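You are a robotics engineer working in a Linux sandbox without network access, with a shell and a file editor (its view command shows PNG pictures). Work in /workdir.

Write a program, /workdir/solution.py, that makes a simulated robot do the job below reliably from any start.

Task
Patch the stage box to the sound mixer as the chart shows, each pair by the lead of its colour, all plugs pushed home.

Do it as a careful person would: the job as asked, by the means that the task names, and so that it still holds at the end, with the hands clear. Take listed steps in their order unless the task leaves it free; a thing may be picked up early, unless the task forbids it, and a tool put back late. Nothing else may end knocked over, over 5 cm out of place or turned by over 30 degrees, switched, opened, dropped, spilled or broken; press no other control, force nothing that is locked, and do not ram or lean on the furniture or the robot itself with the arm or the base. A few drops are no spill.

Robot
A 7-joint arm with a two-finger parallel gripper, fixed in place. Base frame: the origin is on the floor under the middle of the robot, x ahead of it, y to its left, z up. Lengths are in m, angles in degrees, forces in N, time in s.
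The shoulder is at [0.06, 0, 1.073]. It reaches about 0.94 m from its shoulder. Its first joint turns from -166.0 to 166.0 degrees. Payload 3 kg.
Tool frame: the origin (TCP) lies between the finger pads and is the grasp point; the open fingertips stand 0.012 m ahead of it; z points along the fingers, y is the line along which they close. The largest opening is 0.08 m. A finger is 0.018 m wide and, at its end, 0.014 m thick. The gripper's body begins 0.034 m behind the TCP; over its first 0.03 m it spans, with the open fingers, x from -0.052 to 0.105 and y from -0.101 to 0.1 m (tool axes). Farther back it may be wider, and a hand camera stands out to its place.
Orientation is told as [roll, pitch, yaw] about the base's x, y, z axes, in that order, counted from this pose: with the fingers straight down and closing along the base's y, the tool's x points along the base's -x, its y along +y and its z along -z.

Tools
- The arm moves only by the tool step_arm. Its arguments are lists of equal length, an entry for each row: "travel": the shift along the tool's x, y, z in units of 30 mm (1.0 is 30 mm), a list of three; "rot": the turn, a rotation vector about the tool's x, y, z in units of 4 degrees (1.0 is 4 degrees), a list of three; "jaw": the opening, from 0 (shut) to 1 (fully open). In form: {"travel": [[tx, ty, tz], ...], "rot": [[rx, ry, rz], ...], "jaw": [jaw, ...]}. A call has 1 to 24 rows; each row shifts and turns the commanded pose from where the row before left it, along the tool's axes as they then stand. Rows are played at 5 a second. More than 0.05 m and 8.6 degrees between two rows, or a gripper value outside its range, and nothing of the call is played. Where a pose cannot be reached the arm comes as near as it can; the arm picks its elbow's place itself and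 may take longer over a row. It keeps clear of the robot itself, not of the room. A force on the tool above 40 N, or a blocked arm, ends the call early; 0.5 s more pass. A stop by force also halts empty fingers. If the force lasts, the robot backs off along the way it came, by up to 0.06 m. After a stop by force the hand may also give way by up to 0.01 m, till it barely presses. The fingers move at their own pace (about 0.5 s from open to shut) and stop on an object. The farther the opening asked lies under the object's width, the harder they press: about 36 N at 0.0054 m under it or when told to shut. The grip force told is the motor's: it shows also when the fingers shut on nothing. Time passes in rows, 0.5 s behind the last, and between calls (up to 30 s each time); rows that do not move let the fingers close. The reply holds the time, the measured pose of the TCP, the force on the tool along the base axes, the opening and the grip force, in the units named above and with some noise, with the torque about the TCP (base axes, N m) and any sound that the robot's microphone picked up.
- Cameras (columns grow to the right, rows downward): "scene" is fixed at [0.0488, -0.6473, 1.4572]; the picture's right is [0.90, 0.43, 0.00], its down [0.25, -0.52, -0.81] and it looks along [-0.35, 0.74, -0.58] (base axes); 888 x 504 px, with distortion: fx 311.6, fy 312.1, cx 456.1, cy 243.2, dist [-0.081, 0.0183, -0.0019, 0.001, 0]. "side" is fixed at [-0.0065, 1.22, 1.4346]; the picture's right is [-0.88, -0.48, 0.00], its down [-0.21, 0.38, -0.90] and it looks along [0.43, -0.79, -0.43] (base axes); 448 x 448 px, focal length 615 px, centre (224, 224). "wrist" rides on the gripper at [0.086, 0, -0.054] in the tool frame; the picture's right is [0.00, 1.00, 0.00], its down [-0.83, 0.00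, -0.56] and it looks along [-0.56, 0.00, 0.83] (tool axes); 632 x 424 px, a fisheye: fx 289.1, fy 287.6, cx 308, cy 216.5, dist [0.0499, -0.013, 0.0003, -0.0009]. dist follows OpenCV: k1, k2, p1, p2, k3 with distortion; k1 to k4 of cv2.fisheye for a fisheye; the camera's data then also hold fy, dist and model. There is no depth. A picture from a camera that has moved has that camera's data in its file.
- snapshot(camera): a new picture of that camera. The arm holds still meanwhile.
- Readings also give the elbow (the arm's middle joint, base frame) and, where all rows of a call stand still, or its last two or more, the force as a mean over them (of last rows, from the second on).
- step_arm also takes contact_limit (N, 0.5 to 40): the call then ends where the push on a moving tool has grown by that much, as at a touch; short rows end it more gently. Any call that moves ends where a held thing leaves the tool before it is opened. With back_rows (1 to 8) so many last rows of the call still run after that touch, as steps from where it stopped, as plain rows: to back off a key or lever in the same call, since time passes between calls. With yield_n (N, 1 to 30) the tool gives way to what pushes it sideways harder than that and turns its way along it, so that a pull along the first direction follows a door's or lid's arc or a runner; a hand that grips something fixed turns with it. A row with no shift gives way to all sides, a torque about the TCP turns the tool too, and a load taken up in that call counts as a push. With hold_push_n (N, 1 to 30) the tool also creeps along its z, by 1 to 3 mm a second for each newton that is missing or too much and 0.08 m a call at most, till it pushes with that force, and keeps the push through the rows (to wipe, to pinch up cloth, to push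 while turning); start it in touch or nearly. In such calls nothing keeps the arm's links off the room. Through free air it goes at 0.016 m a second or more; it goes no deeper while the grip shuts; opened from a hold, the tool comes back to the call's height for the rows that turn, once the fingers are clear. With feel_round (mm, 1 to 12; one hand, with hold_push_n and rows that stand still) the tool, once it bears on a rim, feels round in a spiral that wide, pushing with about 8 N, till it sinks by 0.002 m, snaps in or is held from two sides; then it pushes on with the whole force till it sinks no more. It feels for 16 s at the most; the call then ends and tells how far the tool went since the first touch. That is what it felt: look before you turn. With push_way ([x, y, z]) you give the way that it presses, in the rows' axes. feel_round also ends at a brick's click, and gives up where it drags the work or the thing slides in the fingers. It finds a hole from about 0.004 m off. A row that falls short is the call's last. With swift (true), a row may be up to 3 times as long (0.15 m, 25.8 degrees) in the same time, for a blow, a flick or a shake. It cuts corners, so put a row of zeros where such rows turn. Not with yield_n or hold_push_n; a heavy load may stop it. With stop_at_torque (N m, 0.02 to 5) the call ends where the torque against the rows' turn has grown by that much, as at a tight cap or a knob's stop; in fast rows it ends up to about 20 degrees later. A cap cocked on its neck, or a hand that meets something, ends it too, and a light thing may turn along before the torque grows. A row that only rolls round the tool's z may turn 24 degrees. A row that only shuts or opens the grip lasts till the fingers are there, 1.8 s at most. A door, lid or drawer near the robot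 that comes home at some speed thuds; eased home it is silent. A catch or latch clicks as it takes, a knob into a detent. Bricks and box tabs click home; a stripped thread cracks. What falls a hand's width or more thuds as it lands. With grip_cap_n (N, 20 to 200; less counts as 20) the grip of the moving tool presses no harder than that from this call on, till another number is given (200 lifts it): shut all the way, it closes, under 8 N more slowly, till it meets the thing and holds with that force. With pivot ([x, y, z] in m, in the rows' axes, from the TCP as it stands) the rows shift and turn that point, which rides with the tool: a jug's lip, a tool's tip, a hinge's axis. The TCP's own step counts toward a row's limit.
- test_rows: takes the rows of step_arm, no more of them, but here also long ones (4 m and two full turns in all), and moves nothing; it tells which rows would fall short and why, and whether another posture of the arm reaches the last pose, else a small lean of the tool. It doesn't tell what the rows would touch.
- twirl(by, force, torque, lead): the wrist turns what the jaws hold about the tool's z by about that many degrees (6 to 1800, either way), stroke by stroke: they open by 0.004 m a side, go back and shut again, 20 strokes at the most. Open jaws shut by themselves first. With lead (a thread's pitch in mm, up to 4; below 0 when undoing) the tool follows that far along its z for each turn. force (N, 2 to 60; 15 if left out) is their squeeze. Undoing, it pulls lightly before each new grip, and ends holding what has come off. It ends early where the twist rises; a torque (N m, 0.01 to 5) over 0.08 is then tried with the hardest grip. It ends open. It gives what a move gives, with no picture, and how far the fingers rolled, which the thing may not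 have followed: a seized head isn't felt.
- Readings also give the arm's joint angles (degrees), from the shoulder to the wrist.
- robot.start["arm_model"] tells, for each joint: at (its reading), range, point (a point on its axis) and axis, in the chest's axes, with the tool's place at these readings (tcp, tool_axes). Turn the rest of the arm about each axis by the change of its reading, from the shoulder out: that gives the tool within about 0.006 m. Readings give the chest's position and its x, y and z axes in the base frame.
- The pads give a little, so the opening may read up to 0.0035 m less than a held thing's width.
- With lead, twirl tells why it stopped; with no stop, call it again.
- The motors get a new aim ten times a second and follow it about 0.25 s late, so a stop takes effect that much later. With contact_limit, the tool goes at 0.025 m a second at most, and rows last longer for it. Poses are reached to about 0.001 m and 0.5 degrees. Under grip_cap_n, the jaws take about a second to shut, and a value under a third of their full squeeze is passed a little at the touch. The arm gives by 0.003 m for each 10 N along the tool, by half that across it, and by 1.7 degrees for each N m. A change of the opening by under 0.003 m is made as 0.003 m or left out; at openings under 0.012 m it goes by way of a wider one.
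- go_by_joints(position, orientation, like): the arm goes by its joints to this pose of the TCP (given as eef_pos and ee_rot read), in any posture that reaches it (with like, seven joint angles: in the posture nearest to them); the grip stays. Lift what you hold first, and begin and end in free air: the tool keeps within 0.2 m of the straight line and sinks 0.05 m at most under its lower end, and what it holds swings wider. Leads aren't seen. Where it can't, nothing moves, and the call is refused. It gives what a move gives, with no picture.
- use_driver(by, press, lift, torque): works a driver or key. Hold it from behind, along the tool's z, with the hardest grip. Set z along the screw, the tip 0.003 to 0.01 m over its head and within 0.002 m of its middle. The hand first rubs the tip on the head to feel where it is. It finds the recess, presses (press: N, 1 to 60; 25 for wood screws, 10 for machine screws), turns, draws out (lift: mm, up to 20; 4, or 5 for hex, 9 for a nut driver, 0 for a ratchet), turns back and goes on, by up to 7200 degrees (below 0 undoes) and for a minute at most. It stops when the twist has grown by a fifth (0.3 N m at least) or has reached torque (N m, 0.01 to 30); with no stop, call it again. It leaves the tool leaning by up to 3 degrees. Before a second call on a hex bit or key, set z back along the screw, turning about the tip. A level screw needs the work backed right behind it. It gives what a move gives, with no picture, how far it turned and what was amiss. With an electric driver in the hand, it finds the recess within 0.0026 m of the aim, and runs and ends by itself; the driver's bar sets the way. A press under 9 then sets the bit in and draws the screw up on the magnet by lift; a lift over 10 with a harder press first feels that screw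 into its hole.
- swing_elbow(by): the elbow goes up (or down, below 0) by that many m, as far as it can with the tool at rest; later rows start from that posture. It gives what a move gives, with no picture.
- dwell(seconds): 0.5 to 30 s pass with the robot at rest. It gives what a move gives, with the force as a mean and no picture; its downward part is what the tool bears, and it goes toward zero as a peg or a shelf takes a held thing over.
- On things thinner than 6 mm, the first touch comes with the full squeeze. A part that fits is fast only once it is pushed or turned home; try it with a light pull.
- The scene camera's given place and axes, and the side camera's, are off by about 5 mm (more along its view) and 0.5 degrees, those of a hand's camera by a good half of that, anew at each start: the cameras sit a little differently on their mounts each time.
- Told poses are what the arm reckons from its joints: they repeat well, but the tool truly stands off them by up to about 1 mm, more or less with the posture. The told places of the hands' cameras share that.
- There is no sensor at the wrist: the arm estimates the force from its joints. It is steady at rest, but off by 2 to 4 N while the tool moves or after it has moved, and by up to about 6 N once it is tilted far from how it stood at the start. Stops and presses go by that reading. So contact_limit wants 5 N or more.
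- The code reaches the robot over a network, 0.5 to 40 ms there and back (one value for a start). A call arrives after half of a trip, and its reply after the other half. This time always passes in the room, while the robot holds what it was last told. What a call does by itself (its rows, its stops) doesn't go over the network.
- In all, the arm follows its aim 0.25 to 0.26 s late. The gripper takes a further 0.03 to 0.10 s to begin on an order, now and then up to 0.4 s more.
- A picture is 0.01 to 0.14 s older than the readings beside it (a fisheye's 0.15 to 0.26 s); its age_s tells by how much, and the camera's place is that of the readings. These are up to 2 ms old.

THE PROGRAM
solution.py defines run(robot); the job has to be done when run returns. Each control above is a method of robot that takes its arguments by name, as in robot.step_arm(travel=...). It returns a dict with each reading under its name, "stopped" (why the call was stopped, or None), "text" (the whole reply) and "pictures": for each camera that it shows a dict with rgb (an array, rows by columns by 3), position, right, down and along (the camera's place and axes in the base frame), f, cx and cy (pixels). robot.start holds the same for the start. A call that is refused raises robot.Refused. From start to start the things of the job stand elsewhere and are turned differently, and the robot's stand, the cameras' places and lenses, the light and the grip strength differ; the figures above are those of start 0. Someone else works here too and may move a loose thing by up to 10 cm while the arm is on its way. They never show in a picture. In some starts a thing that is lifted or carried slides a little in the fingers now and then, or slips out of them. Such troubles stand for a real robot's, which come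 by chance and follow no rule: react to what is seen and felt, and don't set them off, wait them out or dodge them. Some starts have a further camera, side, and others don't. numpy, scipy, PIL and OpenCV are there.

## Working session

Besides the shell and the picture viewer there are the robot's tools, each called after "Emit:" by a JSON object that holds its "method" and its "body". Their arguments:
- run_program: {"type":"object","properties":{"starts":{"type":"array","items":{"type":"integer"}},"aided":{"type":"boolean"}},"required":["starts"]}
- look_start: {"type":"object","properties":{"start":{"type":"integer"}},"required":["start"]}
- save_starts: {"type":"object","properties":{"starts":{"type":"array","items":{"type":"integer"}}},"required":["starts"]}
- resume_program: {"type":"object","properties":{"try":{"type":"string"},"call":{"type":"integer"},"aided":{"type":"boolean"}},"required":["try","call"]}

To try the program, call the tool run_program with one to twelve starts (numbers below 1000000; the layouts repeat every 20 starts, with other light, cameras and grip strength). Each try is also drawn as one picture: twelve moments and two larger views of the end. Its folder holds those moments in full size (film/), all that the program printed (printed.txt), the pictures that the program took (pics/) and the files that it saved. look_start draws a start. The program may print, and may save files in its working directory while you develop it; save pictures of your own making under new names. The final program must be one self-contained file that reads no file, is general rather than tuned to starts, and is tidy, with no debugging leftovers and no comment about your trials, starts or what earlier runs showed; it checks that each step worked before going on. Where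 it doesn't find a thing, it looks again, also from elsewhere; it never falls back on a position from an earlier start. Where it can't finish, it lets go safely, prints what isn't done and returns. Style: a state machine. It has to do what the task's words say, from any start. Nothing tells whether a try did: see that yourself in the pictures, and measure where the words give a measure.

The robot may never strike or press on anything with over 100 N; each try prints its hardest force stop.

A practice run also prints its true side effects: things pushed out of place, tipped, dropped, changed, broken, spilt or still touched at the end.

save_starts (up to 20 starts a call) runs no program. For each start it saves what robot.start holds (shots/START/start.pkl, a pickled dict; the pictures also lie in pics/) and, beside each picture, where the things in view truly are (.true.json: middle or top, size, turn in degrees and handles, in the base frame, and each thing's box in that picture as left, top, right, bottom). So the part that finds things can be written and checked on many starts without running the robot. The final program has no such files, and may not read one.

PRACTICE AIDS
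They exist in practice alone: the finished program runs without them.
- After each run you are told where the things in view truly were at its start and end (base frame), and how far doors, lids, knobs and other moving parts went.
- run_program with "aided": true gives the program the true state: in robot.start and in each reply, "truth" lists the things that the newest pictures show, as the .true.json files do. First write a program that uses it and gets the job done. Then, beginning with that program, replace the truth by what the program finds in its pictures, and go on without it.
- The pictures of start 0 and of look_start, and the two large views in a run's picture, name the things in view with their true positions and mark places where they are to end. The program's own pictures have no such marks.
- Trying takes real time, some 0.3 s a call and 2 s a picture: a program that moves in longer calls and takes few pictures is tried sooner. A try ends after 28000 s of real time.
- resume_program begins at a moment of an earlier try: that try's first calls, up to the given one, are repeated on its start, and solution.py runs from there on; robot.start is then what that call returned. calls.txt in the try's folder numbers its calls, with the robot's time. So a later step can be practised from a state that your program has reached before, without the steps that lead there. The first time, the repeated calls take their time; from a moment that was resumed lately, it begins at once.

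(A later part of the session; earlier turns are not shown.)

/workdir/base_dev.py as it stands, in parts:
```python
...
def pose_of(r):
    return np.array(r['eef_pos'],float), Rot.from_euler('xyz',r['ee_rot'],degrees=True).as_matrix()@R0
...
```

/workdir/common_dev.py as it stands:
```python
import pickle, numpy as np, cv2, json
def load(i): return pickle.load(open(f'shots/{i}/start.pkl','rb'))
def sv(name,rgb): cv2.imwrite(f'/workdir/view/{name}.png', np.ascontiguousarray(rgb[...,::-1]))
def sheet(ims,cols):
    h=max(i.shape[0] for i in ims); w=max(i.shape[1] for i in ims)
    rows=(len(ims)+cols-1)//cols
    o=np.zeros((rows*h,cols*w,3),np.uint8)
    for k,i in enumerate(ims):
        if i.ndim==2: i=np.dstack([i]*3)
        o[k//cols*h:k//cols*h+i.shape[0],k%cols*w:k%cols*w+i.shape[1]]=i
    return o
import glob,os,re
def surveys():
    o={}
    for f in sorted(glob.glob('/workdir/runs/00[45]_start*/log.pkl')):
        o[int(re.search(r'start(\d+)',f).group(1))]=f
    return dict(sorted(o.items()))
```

View /workdir/view/a.png

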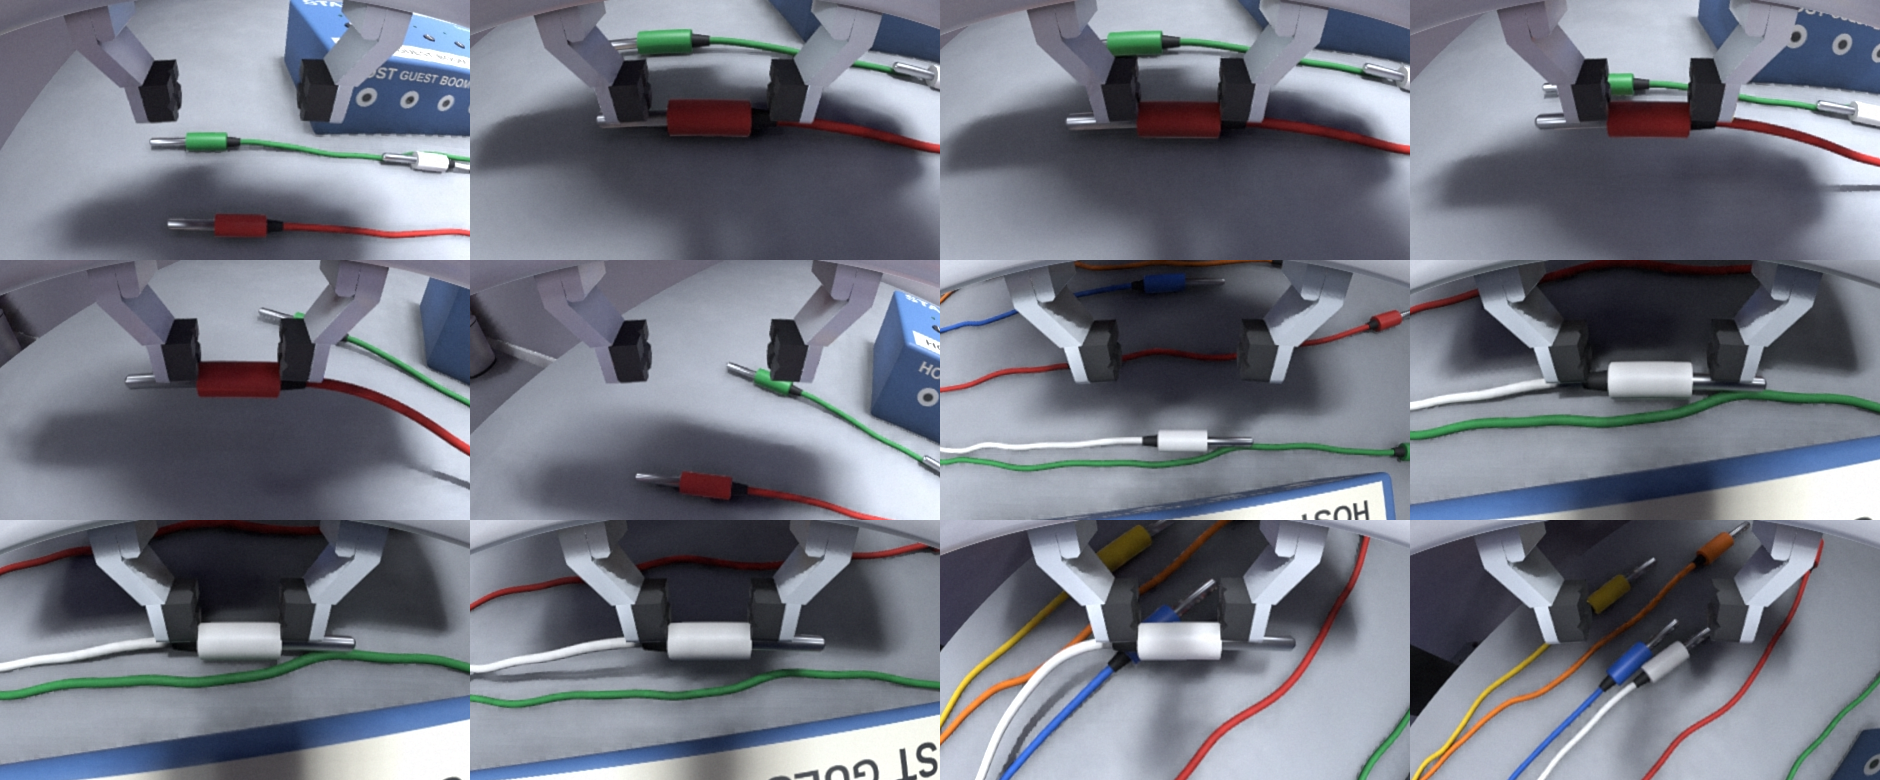

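View /workdir/view/b.png

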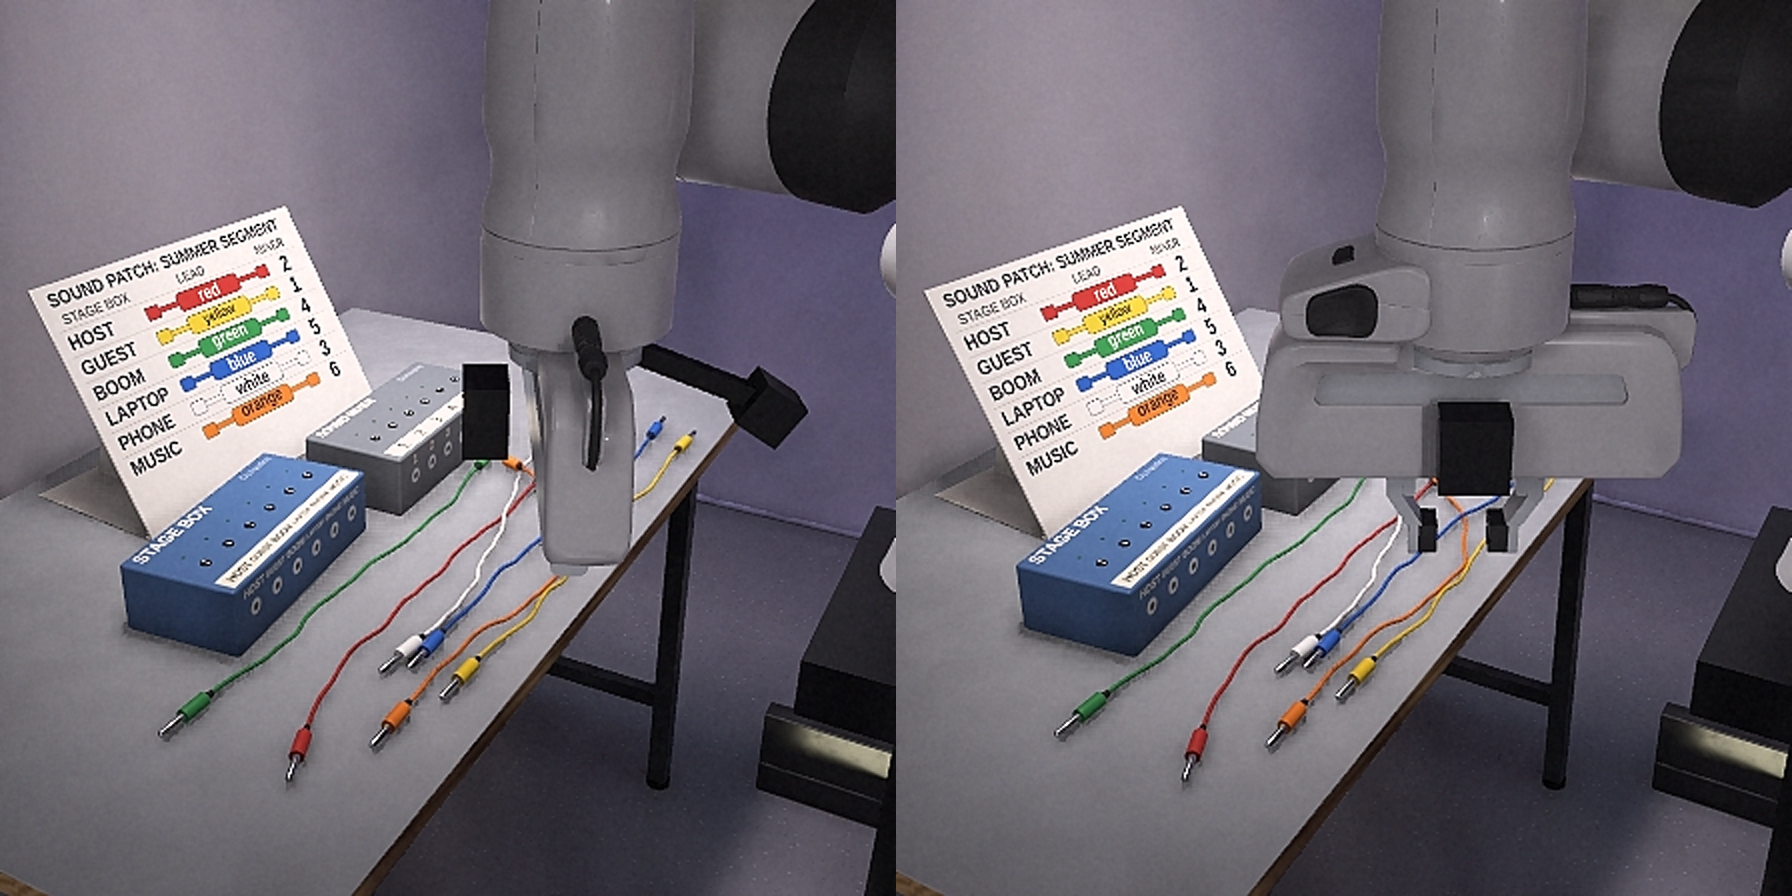

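```bash
cd /workdir; cat > t3.py <<'E'
from common_dev import *
from base_dev import pose_of
np.set_printoptions(precision=4,suppress=True,linewidth=200)
L=[s for s in pickle.load(open('runs/006_start0/log.pkl','rb')) if 'side' in s['pictures']]
def hit(k,uv,axis,val):
    s=L[k]; c=s['pictures']['side']; p,R=pose_of(s['last'])
    u=(uv[0]-896*k+.5)/2-.5; v=(uv[1]+.5)/2-.5
    d=R.T@(c['along']+c['right']*(u-c['cx'])/c['f']+c['down']*(v-c['cy'])/c['f']); o=R.T@(c['position']-p)
    return o+d*(val-o[axis])/d[axis]
for n,uv,y in [('block bl',(463,459),.015),('block br',(509,459),.015),('block tl',(463,393),.015),('body end bl',(545,563),.1),('body end br',(630,563),.1),('cam bottom',(776,447),.012),('cam right',(808,411),.012),('cam left',(735,418),.012),('cam top',(764,368),-.012),('wrist l',(481,300),0),('wrist r',(676,300),0)]:
    print(n,hit(0,uv,1,y))
for n,uv,x in [('block bl',(1439,494),-.052),('block br',(1510,494),-.052),('block tl',(1439,421),-.052),('body l',(1262,478),-.02),('body r',(1678,470),-.02),('tip l',(1409,552),-.009),('tip r',(1510,552),-.009),('pad in l',(1436,552),-.009),('knuckle l',(1387,480),-.01),('knuckle l2',(1390,503),-.01),('knuckle r',(1528,480),-.01)]:
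    print(n,hit(1,uv,0,x))
E
python3 t3.py
```

```text
block bl [-0.0514  0.015  -0.0466]
block br [-0.0296  0.015  -0.0468]
block tl [-0.0517  0.015  -0.0805]
body end bl [-0.0173  0.1    -0.0407]
body end br [ 0.0178  0.1    -0.0411]
cam bottom [ 0.0965  0.012  -0.0528]
cam right [ 0.1092  0.012  -0.0715]
cam left [ 0.0756  0.012  -0.0677]
cam top [ 0.0926 -0.012  -0.0833]
wrist l [-0.0438  0.     -0.1205]
wrist r [ 0.0454 -0.     -0.1212]
block bl [-0.052  -0.0154 -0.0474]
block br [-0.052   0.0162 -0.0475]
block tl [-0.052  -0.0166 -0.0832]
body l [-0.02   -0.0972 -0.0387]
body r [-0.02    0.0988 -0.0438]
tip l [-0.009  -0.0262  0.008 ]
tip r [-0.009   0.024   0.0077]
pad in l [-0.009  -0.0127  0.0079]
knuckle l [-0.01   -0.0377 -0.0328]
knuckle l2 [-0.01   -0.036  -0.0202]
knuckle r [-0.01    0.0303 -0.0331]
```

```bash
mkdir -p /workdir/src; cd /workdir
cat > src/a_head.py <<'E'
"""Patch the stage box to the sound mixer as the chart shows.

The hand camera finds the two rows of sockets and reads the chart against the
labels on the boxes.  Then one plug after the other is picked up, measured in
the fingers and pushed home.  A plug that the hand cannot take from the side is
first pinched by the ends of its barrel and laid down where there is room.

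Lengths are in metres and angles in degrees.
"""
import itertools
from dataclasses import dataclass, field

import cv2
import numpy as np
from scipy.optimize import least_squares, linear_sum_assignment
from scipy.spatial.transform import Rotation

UP = np.array([0.0, 0.0, 1.0])

# A plug, measured along its axis from the middle of its barrel.
BARREL_HALF, BARREL_RADIUS = 0.0155, 0.007
PIN_END, PIN_RADIUS = 0.0455, 0.0032
BOOT_END, BOOT_RADII = -0.025, (0.0042, 0.003)
CORD_RADIUS, CORD_LENGTH = 0.0025, 0.51
HUES = {"red": 357.0, "orange": 26.0, "yellow": 51.0, "green": 134.0, "blue": 217.0}
COLOURS = (*HUES, "white")

# A box and its row of sockets.
SOCKETS, SOCKET_PITCH, SOCKET_HEIGHT = 6, 0.04, 0.04
RING_RADIUS, HOLE_RADIUS = 0.0086, 0.004
BOX_LENGTH, BOX_DEPTH, BOX_HEIGHT = 0.26, 0.12, 0.076
USUAL_TABLE_HEIGHT = 0.75

# The hand.
FINGERTIP, FINGER_HALF_WIDTH, FINGER_THICKNESS = 0.012, 0.009, 0.014
FULL_OPENING = 0.08


# --------------------------------------------------------------------------
# Geometry
# --------------------------------------------------------------------------

def unit(v):
    v = np.asarray(v, float)
    return v / (np.linalg.norm(v, axis=-1, keepdims=True) + 1e-12)


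def heading(yaw):
    """The level unit vector at this yaw."""
    return np.array([np.cos(np.radians(yaw)), np.sin(np.radians(yaw)), 0.0])


def yaw_of(v):
    return float(np.degrees(np.arctan2(v[1], v[0])))


def wrap(angle):
    return (angle + 180.0) % 360.0 - 180.0


def flat_distance(a, b):
    return float(np.linalg.norm((np.asarray(a) - b)[:2]))


def tool_axes(yaw, lean=0.0, roll=0.0):
    """Tool axes with the camera facing `yaw` and the fingers leaning that way by `lean`."""
    turn = Rotation.from_euler("xyz", [roll, -lean, yaw], degrees=True)
    return turn.as_matrix() @ np.diag([-1.0, 1.0, -1.0])


def grid(*axes):
    """All combinations of the given values, one in each row."""
    return np.stack(np.meshgrid(*axes, indexing="ij"), -1).reshape(-1, len(axes))


# --------------------------------------------------------------------------
# Pictures
# --------------------------------------------------------------------------

class View:
    """A fisheye picture of the hand camera, with the camera's place."""

    def __init__(self, picture, mount_error=np.zeros(6)):
        self.rgb = np.ascontiguousarray(picture["rgb"])
        self.focal = np.array([picture["f"], picture["fy"]], float)
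        self.middle = np.array([picture["cx"], picture["cy"]], float)
        self.dist = np.asarray(picture["dist"], float)
        self.told_position = np.asarray(picture["position"], float)
        told_axes = np.column_stack([picture["right"], picture["down"], picture["along"]])
        self.told_axes = Rotation.from_matrix(told_axes).as_matrix()
        self.correct(mount_error)

    def correct(self, mount_error):
        """Allow for the camera's shift and turn on its mount, given in its own axes."""
        self.position = self.told_position + self.told_axes @ mount_error[:3]
        self.axes = self.told_axes @ Rotation.from_rotvec(mount_error[3:]).as_matrix()

    def _stretch(self, angle):
        square, k = angle * angle, self.dist
        return 1 + square * (k[0] + square * (k[1] + square * (k[2] + square * k[3])))

    def project(self, points):
        local = (np.asarray(points, float) - self.position) @ self.axes
        radius = np.hypot(local[..., 0], local[..., 1]) + 1e-12
        angle = np.arctan2(radius, local[..., 2])
        scale = angle * self._stretch(angle) / radius
        return self.middle + self.focal * local[..., :2] * scale[..., None]

    def rays(self, pixels):
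        plane = (np.asarray(pixels, float) - self.middle) / self.focal
        radius = np.linalg.norm(plane, axis=-1, keepdims=True) + 1e-12
        angle = radius
        for _ in range(8):
            angle = radius / self._stretch(angle)
        return np.concatenate([plane / radius * np.sin(angle), np.cos(angle)], -1) @ self.axes.T

    def hit(self, pixels, point, normal):
        """Where the rays of these pixels meet a plane."""
        rays = self.rays(pixels)
        length = ((point - self.position) @ normal) / (rays @ normal)
        return self.position + rays * length[..., None]

    def shows(self, pixels):
        """Which pixels lie within the picture and the lens's circle."""
        height, width = self.rgb.shape[:2]
        inside = ((pixels > 2) & (pixels < [width - 3, height - 3])).all(-1)
        return inside & (np.linalg.norm(pixels - self.middle, axis=-1) < 0.475 * width)


def sample(image, pixels):
    """An image's values at any array of pixel places."""
    count = pixels[..., 0].size
    flat = np.zeros((-(-count // 1024) * 1024, 2), np.float32)
    flat[:count] = pixels.reshape(-1, 2)
    values = cv2.remap(image, flat.reshape(-1, 1024, 2), None, cv2.INTER_LINEAR,
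                       borderMode=cv2.BORDER_REPLICATE)
    return values.reshape(len(flat), -1)[:count].reshape(pixels.shape[:-1] + image.shape[2:])


class Sheet:
    """A rectangle in the room, cut into square cells, onto which views are redrawn."""

    def __init__(self, centre, right, down, width, height, cell):
        self.right, self.down, self.cell = right, down, cell
        columns, rows = int(round(width / cell)) + 1, int(round(height / cell)) + 1
        self.corner = centre - (right * (columns - 1) + down * (rows - 1)) * cell / 2
        self.points = self.point(*np.meshgrid(np.arange(columns), np.arange(rows)))

    def point(self, column, row):
        return self.corner + self.cell * (np.multiply.outer(column, self.right)
                                          + np.multiply.outer(row, self.down))

    def cells(self, points):
        offset = (np.asarray(points) - self.corner) / self.cell
        return np.stack([offset @ self.right, offset @ self.down], -1)

    def draw(self, view, image=None):
        """The view (or an image made of it) on this sheet, and which cells it covers."""
        pixels = view.project(self.points)
        image = view.rgb if image is None else image
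        return sample(image.astype(np.float32), pixels), view.shows(pixels)


def grey(rgb):
    return rgb.astype(np.float32).mean(-1)


def blur(image, sigma):
    return cv2.GaussianBlur(image, (0, 0), sigma)


def disc(radius):
    size = 2 * int(round(radius)) + 1
    return cv2.getStructuringElement(cv2.MORPH_ELLIPSE, (size, size))


def peaks(score, floor, spacing):
    """Local maxima above a floor as (column, row, value), the best first."""
    top = (score >= cv2.dilate(score, disc(spacing))) & (score > floor)
    rows, columns = np.nonzero(top)
    return sorted(zip(columns, rows, score[rows, columns]), key=lambda peak: -peak[2])


def summit(score):
    """The highest point of a score map, to a fraction of a cell, and its value."""
    row, column = np.unravel_index(np.argmax(score), score.shape)
    place = np.array([column, row], float)
    if 0 < row < score.shape[0] - 1 and 0 < column < score.shape[1] - 1:
        for k, (a, b, c) in enumerate((score[row, column - 1:column + 2], score[row - 1:row + 2, column])):
            place[k] += 0.5 * (a - c) / min(a - 2 * b + c, -1e-9)
    return place, float(score[row, column])


def colour_shares(rgb, white):
    """For each hue of the leads, how surely (0 to 1) each pixel has it."""
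    balanced = np.clip(rgb.astype(np.float32) / 255 * (white.mean() / white), 0, 1).astype(np.float32)
    hue, saturation, value = np.moveaxis(cv2.cvtColor(balanced, cv2.COLOR_RGB2HSV), -1, 0)
    vivid = np.clip((saturation - 0.22) / 0.2, 0, 1) * np.clip((saturation * value - 0.04) / 0.04, 0, 1)
    bounds = {"red": (335, 372), "orange": (12, 41), "yellow": (41, 75), "green": (95, 170), "blue": (198, 232)}
    shares = {}
    for colour, (low, high) in bounds.items():
        inside = (high - low) / 2 - np.abs(wrap(hue - (low + high) / 2))
        shares[colour] = (vivid * np.clip(0.5 + inside / 6, 0, 1)).astype(np.float32)
    return shares


def white_of(rgb):
    """The colour that grey things have in this picture."""
    pixels = rgb[::4, ::4].reshape(-1, 3).astype(np.float32)
    high, low = pixels.max(1), pixels.min(1)
    pale = pixels[(high < 250) & (low > 0.7 * high) & (high > np.percentile(high, 35))]
    return np.median(pale, 0) if len(pale) > 100 else np.ones(3, np.float32)


E
cat > src/b_boxes.py <<'E'
# --------------------------------------------------------------------------
# The boxes
# --------------------------------------------------------------------------

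@dataclass
class Box:
    """A box, placed by the middle of its row of sockets and the way that plugs go in."""
    middle: np.ndarray
    yaw: float

    @property
    def inward(self):
        return heading(self.yaw)

    @property
    def right(self):
        return heading(self.yaw - 90)

    def socket(self, index):
        return self.middle + np.multiply.outer((np.asarray(index) - (SOCKETS - 1) / 2) * SOCKET_PITCH, self.right)

    def local(self, points):
        """Points as (to the right, in front of the face, above the table)."""
        offset = np.asarray(points) - self.middle
        return np.stack([offset @ self.right, -offset @ self.inward, offset[..., 2] + SOCKET_HEIGHT], -1)

    def distance(self, points):
        """How far points are from the box."""
        middle = np.array([0, -BOX_DEPTH / 2, 0])
        half = np.array([BOX_LENGTH / 2, BOX_DEPTH / 2, BOX_HEIGHT])
        return np.linalg.norm(np.maximum(np.abs(self.local(points) - middle) - half, 0), axis=-1)


def glimpse_stage_box(view, shoulder):
    """A rough place for the stage box: the largest blue patch of a box's size within reach."""
    blue = colour_shares(blur(view.rgb, 1.0), white_of(view.rgb))["blue"]
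    centre = np.array([shoulder[0], shoulder[1], USUAL_TABLE_HEIGHT + BOX_HEIGHT / 2])
    sheet = Sheet(centre, heading(-90), heading(180), 2.1, 2.1, 0.005)
    share, covered = sheet.draw(view, blue)
    mask = ((share > 0.5) & covered).astype(np.uint8)
    mask = cv2.morphologyEx(cv2.morphologyEx(mask, cv2.MORPH_OPEN, disc(2)), cv2.MORPH_CLOSE, disc(5))
    outlines = cv2.findContours(mask, cv2.RETR_EXTERNAL, cv2.CHAIN_APPROX_SIMPLE)[0]
    for outline in sorted(outlines, key=cv2.contourArea, reverse=True):
        corners = sheet.point(*cv2.boxPoints(cv2.minAreaRect(outline)).T)
        short, long = sorted((corners[1] - corners[0], corners[2] - corners[1]), key=np.linalg.norm)
        if 0.17 < np.linalg.norm(long) < 0.42 and 0.07 < np.linalg.norm(short) < 0.26:
            inward = unit(np.cross(UP, long))
            inward *= np.sign(inward @ (corners.mean(0) - centre))
            return Box(corners.mean(0) - inward * np.linalg.norm(short) * 0.4, yaw_of(inward))
    return None


def ring_pattern(cell, scale=1.0):
    """A socket as it looks from the front: a dark hole in a light ring on a darker face."""
    half = int(round(1.3 * RING_RADIUS * scale / cell))
    radius = np.hypot(*np.mgrid[-half:half + 1, -half:half + 1]) * cell / scale
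    ring = np.clip((RING_RADIUS - radius) / cell + 0.5, 0, 1) * np.clip((radius - HOLE_RADIUS) / cell + 0.5, 0, 1)
    return blur(ring.astype(np.float32), 0.0005 / cell)


def find_socket_rows(view, near):
    """All rows of sockets in a view, given a box that stands roughly where they are."""
    sheet = Sheet(near.middle, near.right, -UP, 1.0, 0.24, 0.001)
    image, covered = sheet.draw(view, grey(view.rgb))
    score = np.zeros(image.shape, np.float32)
    for scale in (0.7, 0.83, 1.0, 1.2, 1.45):
        pattern = ring_pattern(sheet.cell, scale)
        half = len(pattern) // 2
        inner = score[half:-half, half:-half]
        np.maximum(inner, cv2.matchTemplate(image, pattern, cv2.TM_CCOEFF_NORMED), out=inner)
    found = peaks(score * covered, 0.55, 8)[:40]
    pixels = np.array([view.project(sheet.point(column, row)) for column, row, _ in found])
    rows = []
    for first, last in itertools.permutations(pixels, 2):
        rays = view.rays([first, last])
        if rays[:, 2].max() > -0.1:
            continue
        ends = rays / -rays[:, 2:]
        ends = view.position + ends * (SOCKETS - 1) * SOCKET_PITCH / np.linalg.norm(ends[1] - ends[0])
        box = Box(ends.mean(0), yaw_of(ends[1] - ends[0]) + 90)
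        expected = view.project(box.socket(np.arange(SOCKETS)))
        miss = np.linalg.norm(expected[:, None] - pixels, axis=-1).min(1)
        if abs(wrap(box.yaw - near.yaw)) < 45 and miss.max() < 2.0 and abs(box.middle[2] - near.middle[2]) < 0.15:
            rows.append(box)
    return rows


def locate_ring(view, box, centre, search=0.005, hidden=None):
    """The pixel of a socket's middle, if its ring shows near `centre`.

    `hidden` tells which pixels of the view something else covers.
    """
    cell = 0.0004
    pattern = ring_pattern(cell)
    size = (len(pattern) - 1) * cell + 2 * search
    sheet = Sheet(centre, box.right, -UP, size, size, cell)
    image, covered = sheet.draw(view, grey(view.rgb))
    if hidden is not None:
        covered &= sheet.draw(view, hidden)[0] < 0.5
    weight = covered.astype(np.float32)
    ones = np.ones_like(pattern)

    def total(picture, kernel):
        return cv2.matchTemplate(picture * weight, kernel, cv2.TM_CCORR).astype(float)

    image = (image - image.mean()) / 255
    count = total(weight, ones) + 1e-6
    sum_image, sum_pattern = total(image, ones), total(weight, pattern)
    spread = (total(image ** 2, ones) - sum_image ** 2 / count) * (total(weight, pattern ** 2) - sum_pattern ** 2 / count)
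    score = (total(image, pattern) - sum_image * sum_pattern / count) / np.sqrt(np.maximum(spread, 1e-3))
    place, value = summit(score * (count > 0.35 * pattern.size))
    if value < 0.75 or place.min() < 1 or place.max() > len(score) - 2:
        return None
    return view.project(sheet.point(*(place + len(pattern) // 2)))


def faces_camera(view, box, centre):
    """Whether a socket is seen from near enough and squarely enough to be measured."""
    sight = centre - view.position
    return np.linalg.norm(sight) < 0.36 and unit(sight) @ box.inward > 0.5


def calibrate(views, boxes, mount_error, search):
    """Fit the boxes' places and the camera's error on its mount to the rings in all views.

    Returns the boxes, the mount error and the typical miss in pixels.
    """
    sightings = []
    for view in views:
        view.correct(mount_error)
        for b, box in enumerate(boxes):
            for index in range(SOCKETS):
                if faces_camera(view, box, box.socket(index)):
                    pixel = locate_ring(view, box, box.socket(index), search)
                    if pixel is not None:
                        sightings.append((view, b, index, pixel))

    def unpack(x):
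        return [Box(np.array([*x[7 + 3 * b:9 + 3 * b], x[6]]), x[9 + 3 * b]) for b in range(len(boxes))]

    def misses(x):
        fitted = unpack(x)
        for view in views:
            view.correct(x[:6])
        miss = [view.project(fitted[b].socket(index)) - pixel for view, b, index, pixel in sightings]
        return np.concatenate([*miss, x[:3] / 0.003, x[3:6] / np.radians(0.3)])

    start = np.concatenate([mount_error, [boxes[0].middle[2]], *([*box.middle[:2], box.yaw] for box in boxes)])
    fit = least_squares(misses, start, loss="soft_l1", f_scale=0.5, x_scale="jac")
    miss = misses(fit.x)[:-6]
    enough = all(sum(s[1] == b for s in sightings) >= 2 * SOCKETS for b in range(len(boxes)))
    return unpack(fit.x), fit.x[:6], float(np.median(np.abs(miss))) if enough else np.inf


E
cat > mk.sh <<'E'
#!/bin/bash
cd /workdir; cat src/[a-y]_*.py > core.py; cp core.py solution.py
if [ "$1" = debug ]; then cat src/z_debug.py >> solution.py; fi
python3 -m py_compile solution.py
E
chmod +x mk.sh; ./mk.sh
cat > t4.py <<'E'
from common_dev import *
from core import *
import time
np.set_printoptions(precision=4,suppress=True,linewidth=200)
for k,f in surveys().items():
    L=pickle.load(open(f,'rb'))
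    V={i:View(s['pictures']['wrist']) for i,s in enumerate(L) if 'wrist' in s['pictures']}
    t=time.time()
    g=glimpse_stage_box(V[2],np.array([.06,0,1.073])); g0=glimpse_stage_box(V[0],np.array([.06,0,1.073]))
    r4=find_socket_rows(V[4],g); r5=find_socket_rows(V[5],g)
    print(k,g.middle,round(g.yaw),None if g0 is None else (g0.middle,round(g0.yaw)),[(b.middle,round(b.yaw,1)) for b in r4+r5])
    rows=sorted(r4+r5,key=lambda b:b.middle@g.right)
    if len(rows)<2: continue
    boxes=[rows[0],rows[-1]]; e=np.zeros(6)
    for s in (.009,.004):
        boxes,e,m=calibrate(list(V.values()),boxes,e,s)
    print('   ',[(b.middle,round(b.yaw,1)) for b in boxes],e[:3]*1000,np.degrees(e[3:]),round(m,2),round(time.time()-t,1))
E
python3 t4.py
```

```text
0 [0.7104 0.3688 0.788 ] 9 (array([0.7175, 0.3962, 0.788 ]), 10) [(array([0.6451, 0.335 , 0.7835]), 5.0)]
1 [0.3384 0.649  0.788 ] 44 (array([0.3435, 0.636 , 0.788 ]), 45) [(array([0.3011, 0.5943, 0.7829]), 44.6), (array([0.5271, 0.3876, 0.7833]), 37.8)]
    [(array([0.3016, 0.5949, 0.7803]), np.float64(44.7)), (array([0.5274, 0.3873, 0.7803]), np.float64(37.9))] [-0.0952 -1.7207  2.5585] [-0.009  -0.0127 -0.0822] 0.18 1.3
2 [0.4232 0.6735 0.788 ] 42 (array([0.8825, 0.8206, 0.788 ]), 47) [(array([0.3998, 0.6207, 0.7806]), 46.5), (array([0.6308, 0.4185, 0.7775]), 44.2), (array([0.6247, 0.4198, 0.7805]), 44.5)]
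    [(array([0.3983, 0.6199, 0.7823]), np.float64(46.6)), (array([0.6236, 0.4192, 0.7823]), np.float64(44.9))] [-0.167  -0.5901 -1.0688] [-0.3949  0.1185 -0.0932] 0.25 1.3
3 [0.4861 0.7173 0.788 ] 54 (array([0.4799, 0.7286, 0.788 ]), 56) []
4 [0.365  0.6861 0.788 ] 29 (array([0.351 , 0.6555, 0.788 ]), 40) [(array([0.3579, 0.659 , 0.7807]), 41.1), (array([0.5669, 0.4328, 0.7802]), 44.1)]
    [(array([0.3616, 0.662 , 0.78  ]), np.float64(40.6)), (array([0.569 , 0.4356, 0.78  ]), np.float64(43.4))] [0.0298 1.7665 4.4335] [-0.1577  0.0776  0.1874] 0.23 1.1
5 [0.3964 0.6526 0.788 ] 34 None [(array([0.6231, 0.4353, 0.7847]), 39.8), (array([0.3951, 0.6222, 0.7836]), 45.7)]
    [(array([0.3956, 0.622 , 0.7801]), np.float64(45.4)), (array([0.6259, 0.4353, 0.7801]), np.float64(39.0))] [-0.0377 -1.8913  3.0924] [-0.0136 -0.0343  0.1487] 0.17 1.2
6 [0.4301 0.6109 0.788 ] 39 (array([0.5311, 0.5182, 0.788 ]), 139) [(array([0.3943, 0.555 , 0.7843]), 41.4), (array([0.625 , 0.3532, 0.7838]), 43.5)]
    [(array([0.3972, 0.5597, 0.7806]), np.float64(41.8)), (array([0.6263, 0.3572, 0.7806]), np.float64(42.6))] [-0.035  -1.6304  5.729 ] [-0.5665  0.2737 -0.095 ] 0.35 1.3
7 [0.4227 0.683  0.788 ] 26 (array([0.4996, 0.671 , 0.788 ]), 36) [(array([0.6175, 0.4246, 0.7757]), 39.5)]
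8 [0.3831 0.7352 0.788 ] 43 (array([0.9501, 0.7999, 0.788 ]), 43) [(array([0.3555, 0.6822, 0.7808]), 46.6), (array([0.5766, 0.4697, 0.7817]), 51.2), (array([0.577 , 0.4683, 0.7807]), 51.4)]
    [(array([0.3586, 0.6853, 0.7803]), np.float64(46.1)), (array([0.5799, 0.4717, 0.7803]), np.float64(51.0))] [0.0346 1.837  3.9702] [-0.1646  0.0341  0.1912] 0.16 1.2
9 [0.4209 0.7286 0.788 ] 48 (array([0.4596, 0.6989, 0.788 ]), 47) [(array([0.3864, 0.6743, 0.7815]), 48.8), (array([0.6043, 0.457 , 0.7803]), 40.7)]
    [(array([0.3868, 0.6755, 0.78  ]), np.float64(48.8)), (array([0.6031, 0.4577, 0.78  ]), np.float64(40.2))] [ 0.0093 -1.8607  1.1175] [-0.4005  0.2303  0.1148] 0.26 1.4
10 [0.4346 0.7605 0.788 ] 47 (array([0.4604, 0.7569, 0.788 ]), 50) [(array([0.4021, 0.703 , 0.7839]), 50.9), (array([0.6044, 0.4835, 0.7845]), 46.5)]
    [(array([0.4051, 0.7071, 0.7798]), np.float64(50.5)), (array([0.6069, 0.4881, 0.7798]), np.float64(45.9))] [-0.0448 -1.6603  6.5052] [-0.3426  0.233   0.1794] 0.22 1.3
13 [0.3716 0.7758 0.788 ] 49 (array([0.3866, 0.7804, 0.788 ]), 52) [(array([0.3407, 0.7153, 0.7818]), 51.6), (array([0.5389, 0.506 , 0.7809]), 35.6)]
    [(array([0.3412, 0.7155, 0.7813]), np.float64(51.4)), (array([0.5394, 0.5062, 0.7813]), np.float64(35.5))] [-0.0047 -1.036   1.2208] [-0.4152 -0.0306 -0.0466] 0.25 1.1
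14 [0.3552 0.6399 0.788 ] 48 (array([0.7992, 0.7637, 0.788 ]), 49) [(array([0.3258, 0.5858, 0.7816]), 48.8), (array([0.5324, 0.3803, 0.7821]), 44.6)]
    [(array([0.3251, 0.5843, 0.7815]), np.float64(48.4)), (array([0.5316, 0.3785, 0.7815]), np.float64(44.6))] [-0.0045 -1.3125 -0.9643] [ 0.0131 -0.1214  0.0683] 0.21 1.3
15 [0.3705 0.6763 0.788 ] 39 None [(array([0.3729, 0.6551, 0.7773]), 47.8), (array([0.6059, 0.4474, 0.7753]), 38.0)]
    [(array([0.372 , 0.6535, 0.7816]), np.float64(47.1)), (array([0.6031, 0.4444, 0.7816]), np.float64(36.4))] [-0.0133  1.2785 -4.2237] [-0.2089 -0.1298  0.4641] 0.18 1.2
17 [0.424 0.707 0.788] 27 (array([0.5625, 0.6025, 0.788 ]), 135) [(array([0.4261, 0.6871, 0.7736]), 37.6)]
18 [0.455  0.7405 0.788 ] 48 None [(array([0.4241, 0.6815, 0.7815]), 49.5), (array([0.6435, 0.4635, 0.7814]), 48.1)]
    [(array([0.4231, 0.6797, 0.7807]), np.float64(49.7)), (array([0.6427, 0.4621, 0.7807]), np.float64(48.4))] [-0.0561 -2.359   0.1954] [-0.2266 -0.1074 -0.1486] 0.14 1.5
19 [0.4045 0.7248 0.788 ] 55 (array([0.4596, 0.6991, 0.788 ]), 53) []
```

```bash
cd /workdir && ls -la . src runs && cat mk.sh
```

```text
.:
total 104
drwxr-xr-x  9 agent agent  4096 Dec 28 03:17 .
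drwxr-xr-x 22 root  root   4096 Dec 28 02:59 ..
drwxr-xr-x  2 agent agent  4096 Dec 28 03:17 __pycache__
-rw-r--r--  1 agent agent  1814 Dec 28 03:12 base_dev.py
-rw-r--r--  1 agent agent  1440 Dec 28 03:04 cam_dev.py
-rw-r--r--  1 agent agent   725 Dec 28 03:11 common_dev.py
-rw-r--r--  1 agent agent 15919 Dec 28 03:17 core.py
-rwxr-xr-x  1 agent agent   176 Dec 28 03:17 mk.sh
drwxr-xr-x  2 agent agent  4096 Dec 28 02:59 pics
drwxr-xr-x 27 agent agent  4096 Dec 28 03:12 runs
drwxr-xr-x 22 agent agent  4096 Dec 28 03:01 shots
-rw-r--r--  1 agent agent 15919 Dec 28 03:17 solution.py
drwxr-xr-x  2 agent agent  4096 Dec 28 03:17 src
drwxr-xr-x  3 agent agent  4096 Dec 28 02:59 start0
-rw-r--r--  1 agent agent   702 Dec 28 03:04 t1.py
-rw-r--r--  1 agent agent   589 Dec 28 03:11 t2.py
-rw-r--r--  1 agent agent  1194 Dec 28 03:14 t3.py
-rw-r--r--  1 agent agent   914 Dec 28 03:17 t4.py
drwxr-xr-x  2 agent agent  4096 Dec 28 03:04 view

runs:
total 108
drwxr-xr-x 27 agent agent 4096 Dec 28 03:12 .
drwxr-xr-x  9 agent agent 4096 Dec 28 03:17 ..
drwxr-xr-x  4 agent agent 4096 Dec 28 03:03 002_start0
drwxr-xr-x  4 agent agent 4096 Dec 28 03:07 003_start0
drwxr-xr-x  4 agent agent 4096 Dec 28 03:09 004_start0
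drwxr-xr-x  4 agent agent 4096 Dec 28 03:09 004_start1
drwxr-xr-x  4 agent agent 4096 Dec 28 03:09 004_start2
drwxr-xr-x  4 agent agent 4096 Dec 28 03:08 004_start3
drwxr-xr-x  4 agent agent 4096 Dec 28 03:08 004_start4
drwxr-xr-x  4 agent agent 4096 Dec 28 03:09 004_start5
drwxr-xr-x  4 agent agent 4096 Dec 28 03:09 004_start6
drwxr-xr-x  4 agent agent 4096 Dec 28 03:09 004_start7
drwxr-xr-x  4 agent agent 4096 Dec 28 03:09 004_start8
drwxr-xr-x  4 agent agent 4096 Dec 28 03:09 004_start9
drwxr-xr-x  4 agent agent 4096 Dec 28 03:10 005_start10
drwxr-xr-x  4 agent agent 4096 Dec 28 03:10 005_start13
drwxr-xr-x  4 agent agent 4096 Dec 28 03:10 005_start14
drwxr-xr-x  4 agent agent 4096 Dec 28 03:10 005_start15
drwxr-xr-x  4 agent agent 4096 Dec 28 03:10 005_start17
drwxr-xr-x  4 agent agent 4096 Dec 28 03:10 005_start18
drwxr-xr-x  4 agent agent 4096 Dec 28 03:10 005_start19
drwxr-xr-x  4 agent agent 4096 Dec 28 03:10 005_start3
drwxr-xr-x  4 agent agent 4096 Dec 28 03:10 005_start4
drwxr-xr-x  4 agent agent 4096 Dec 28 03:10 005_start6
drwxr-xr-x  4 agent agent 4096 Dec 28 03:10 005_start7
drwxr-xr-x  4 agent agent 4096 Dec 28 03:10 005_start8
drwxr-xr-x  4 agent agent 4096 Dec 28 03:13 006_start0

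src:
total 28
drwxr-xr-x 2 agent agent 4096 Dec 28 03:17 .
drwxr-xr-x 9 agent agent 4096 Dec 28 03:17 ..
-rw-r--r-- 1 agent agent 8732 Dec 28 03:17 a_head.py
-rw-r--r-- 1 agent agent 7187 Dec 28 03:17 b_boxes.py
#!/bin/bash
cd /workdir; cat src/[a-y]_*.py > core.py; cp core.py solution.py
if [ "$1" = debug ]; then cat src/z_debug.py >> solution.py; fi
python3 -m py_compile solution.py
```

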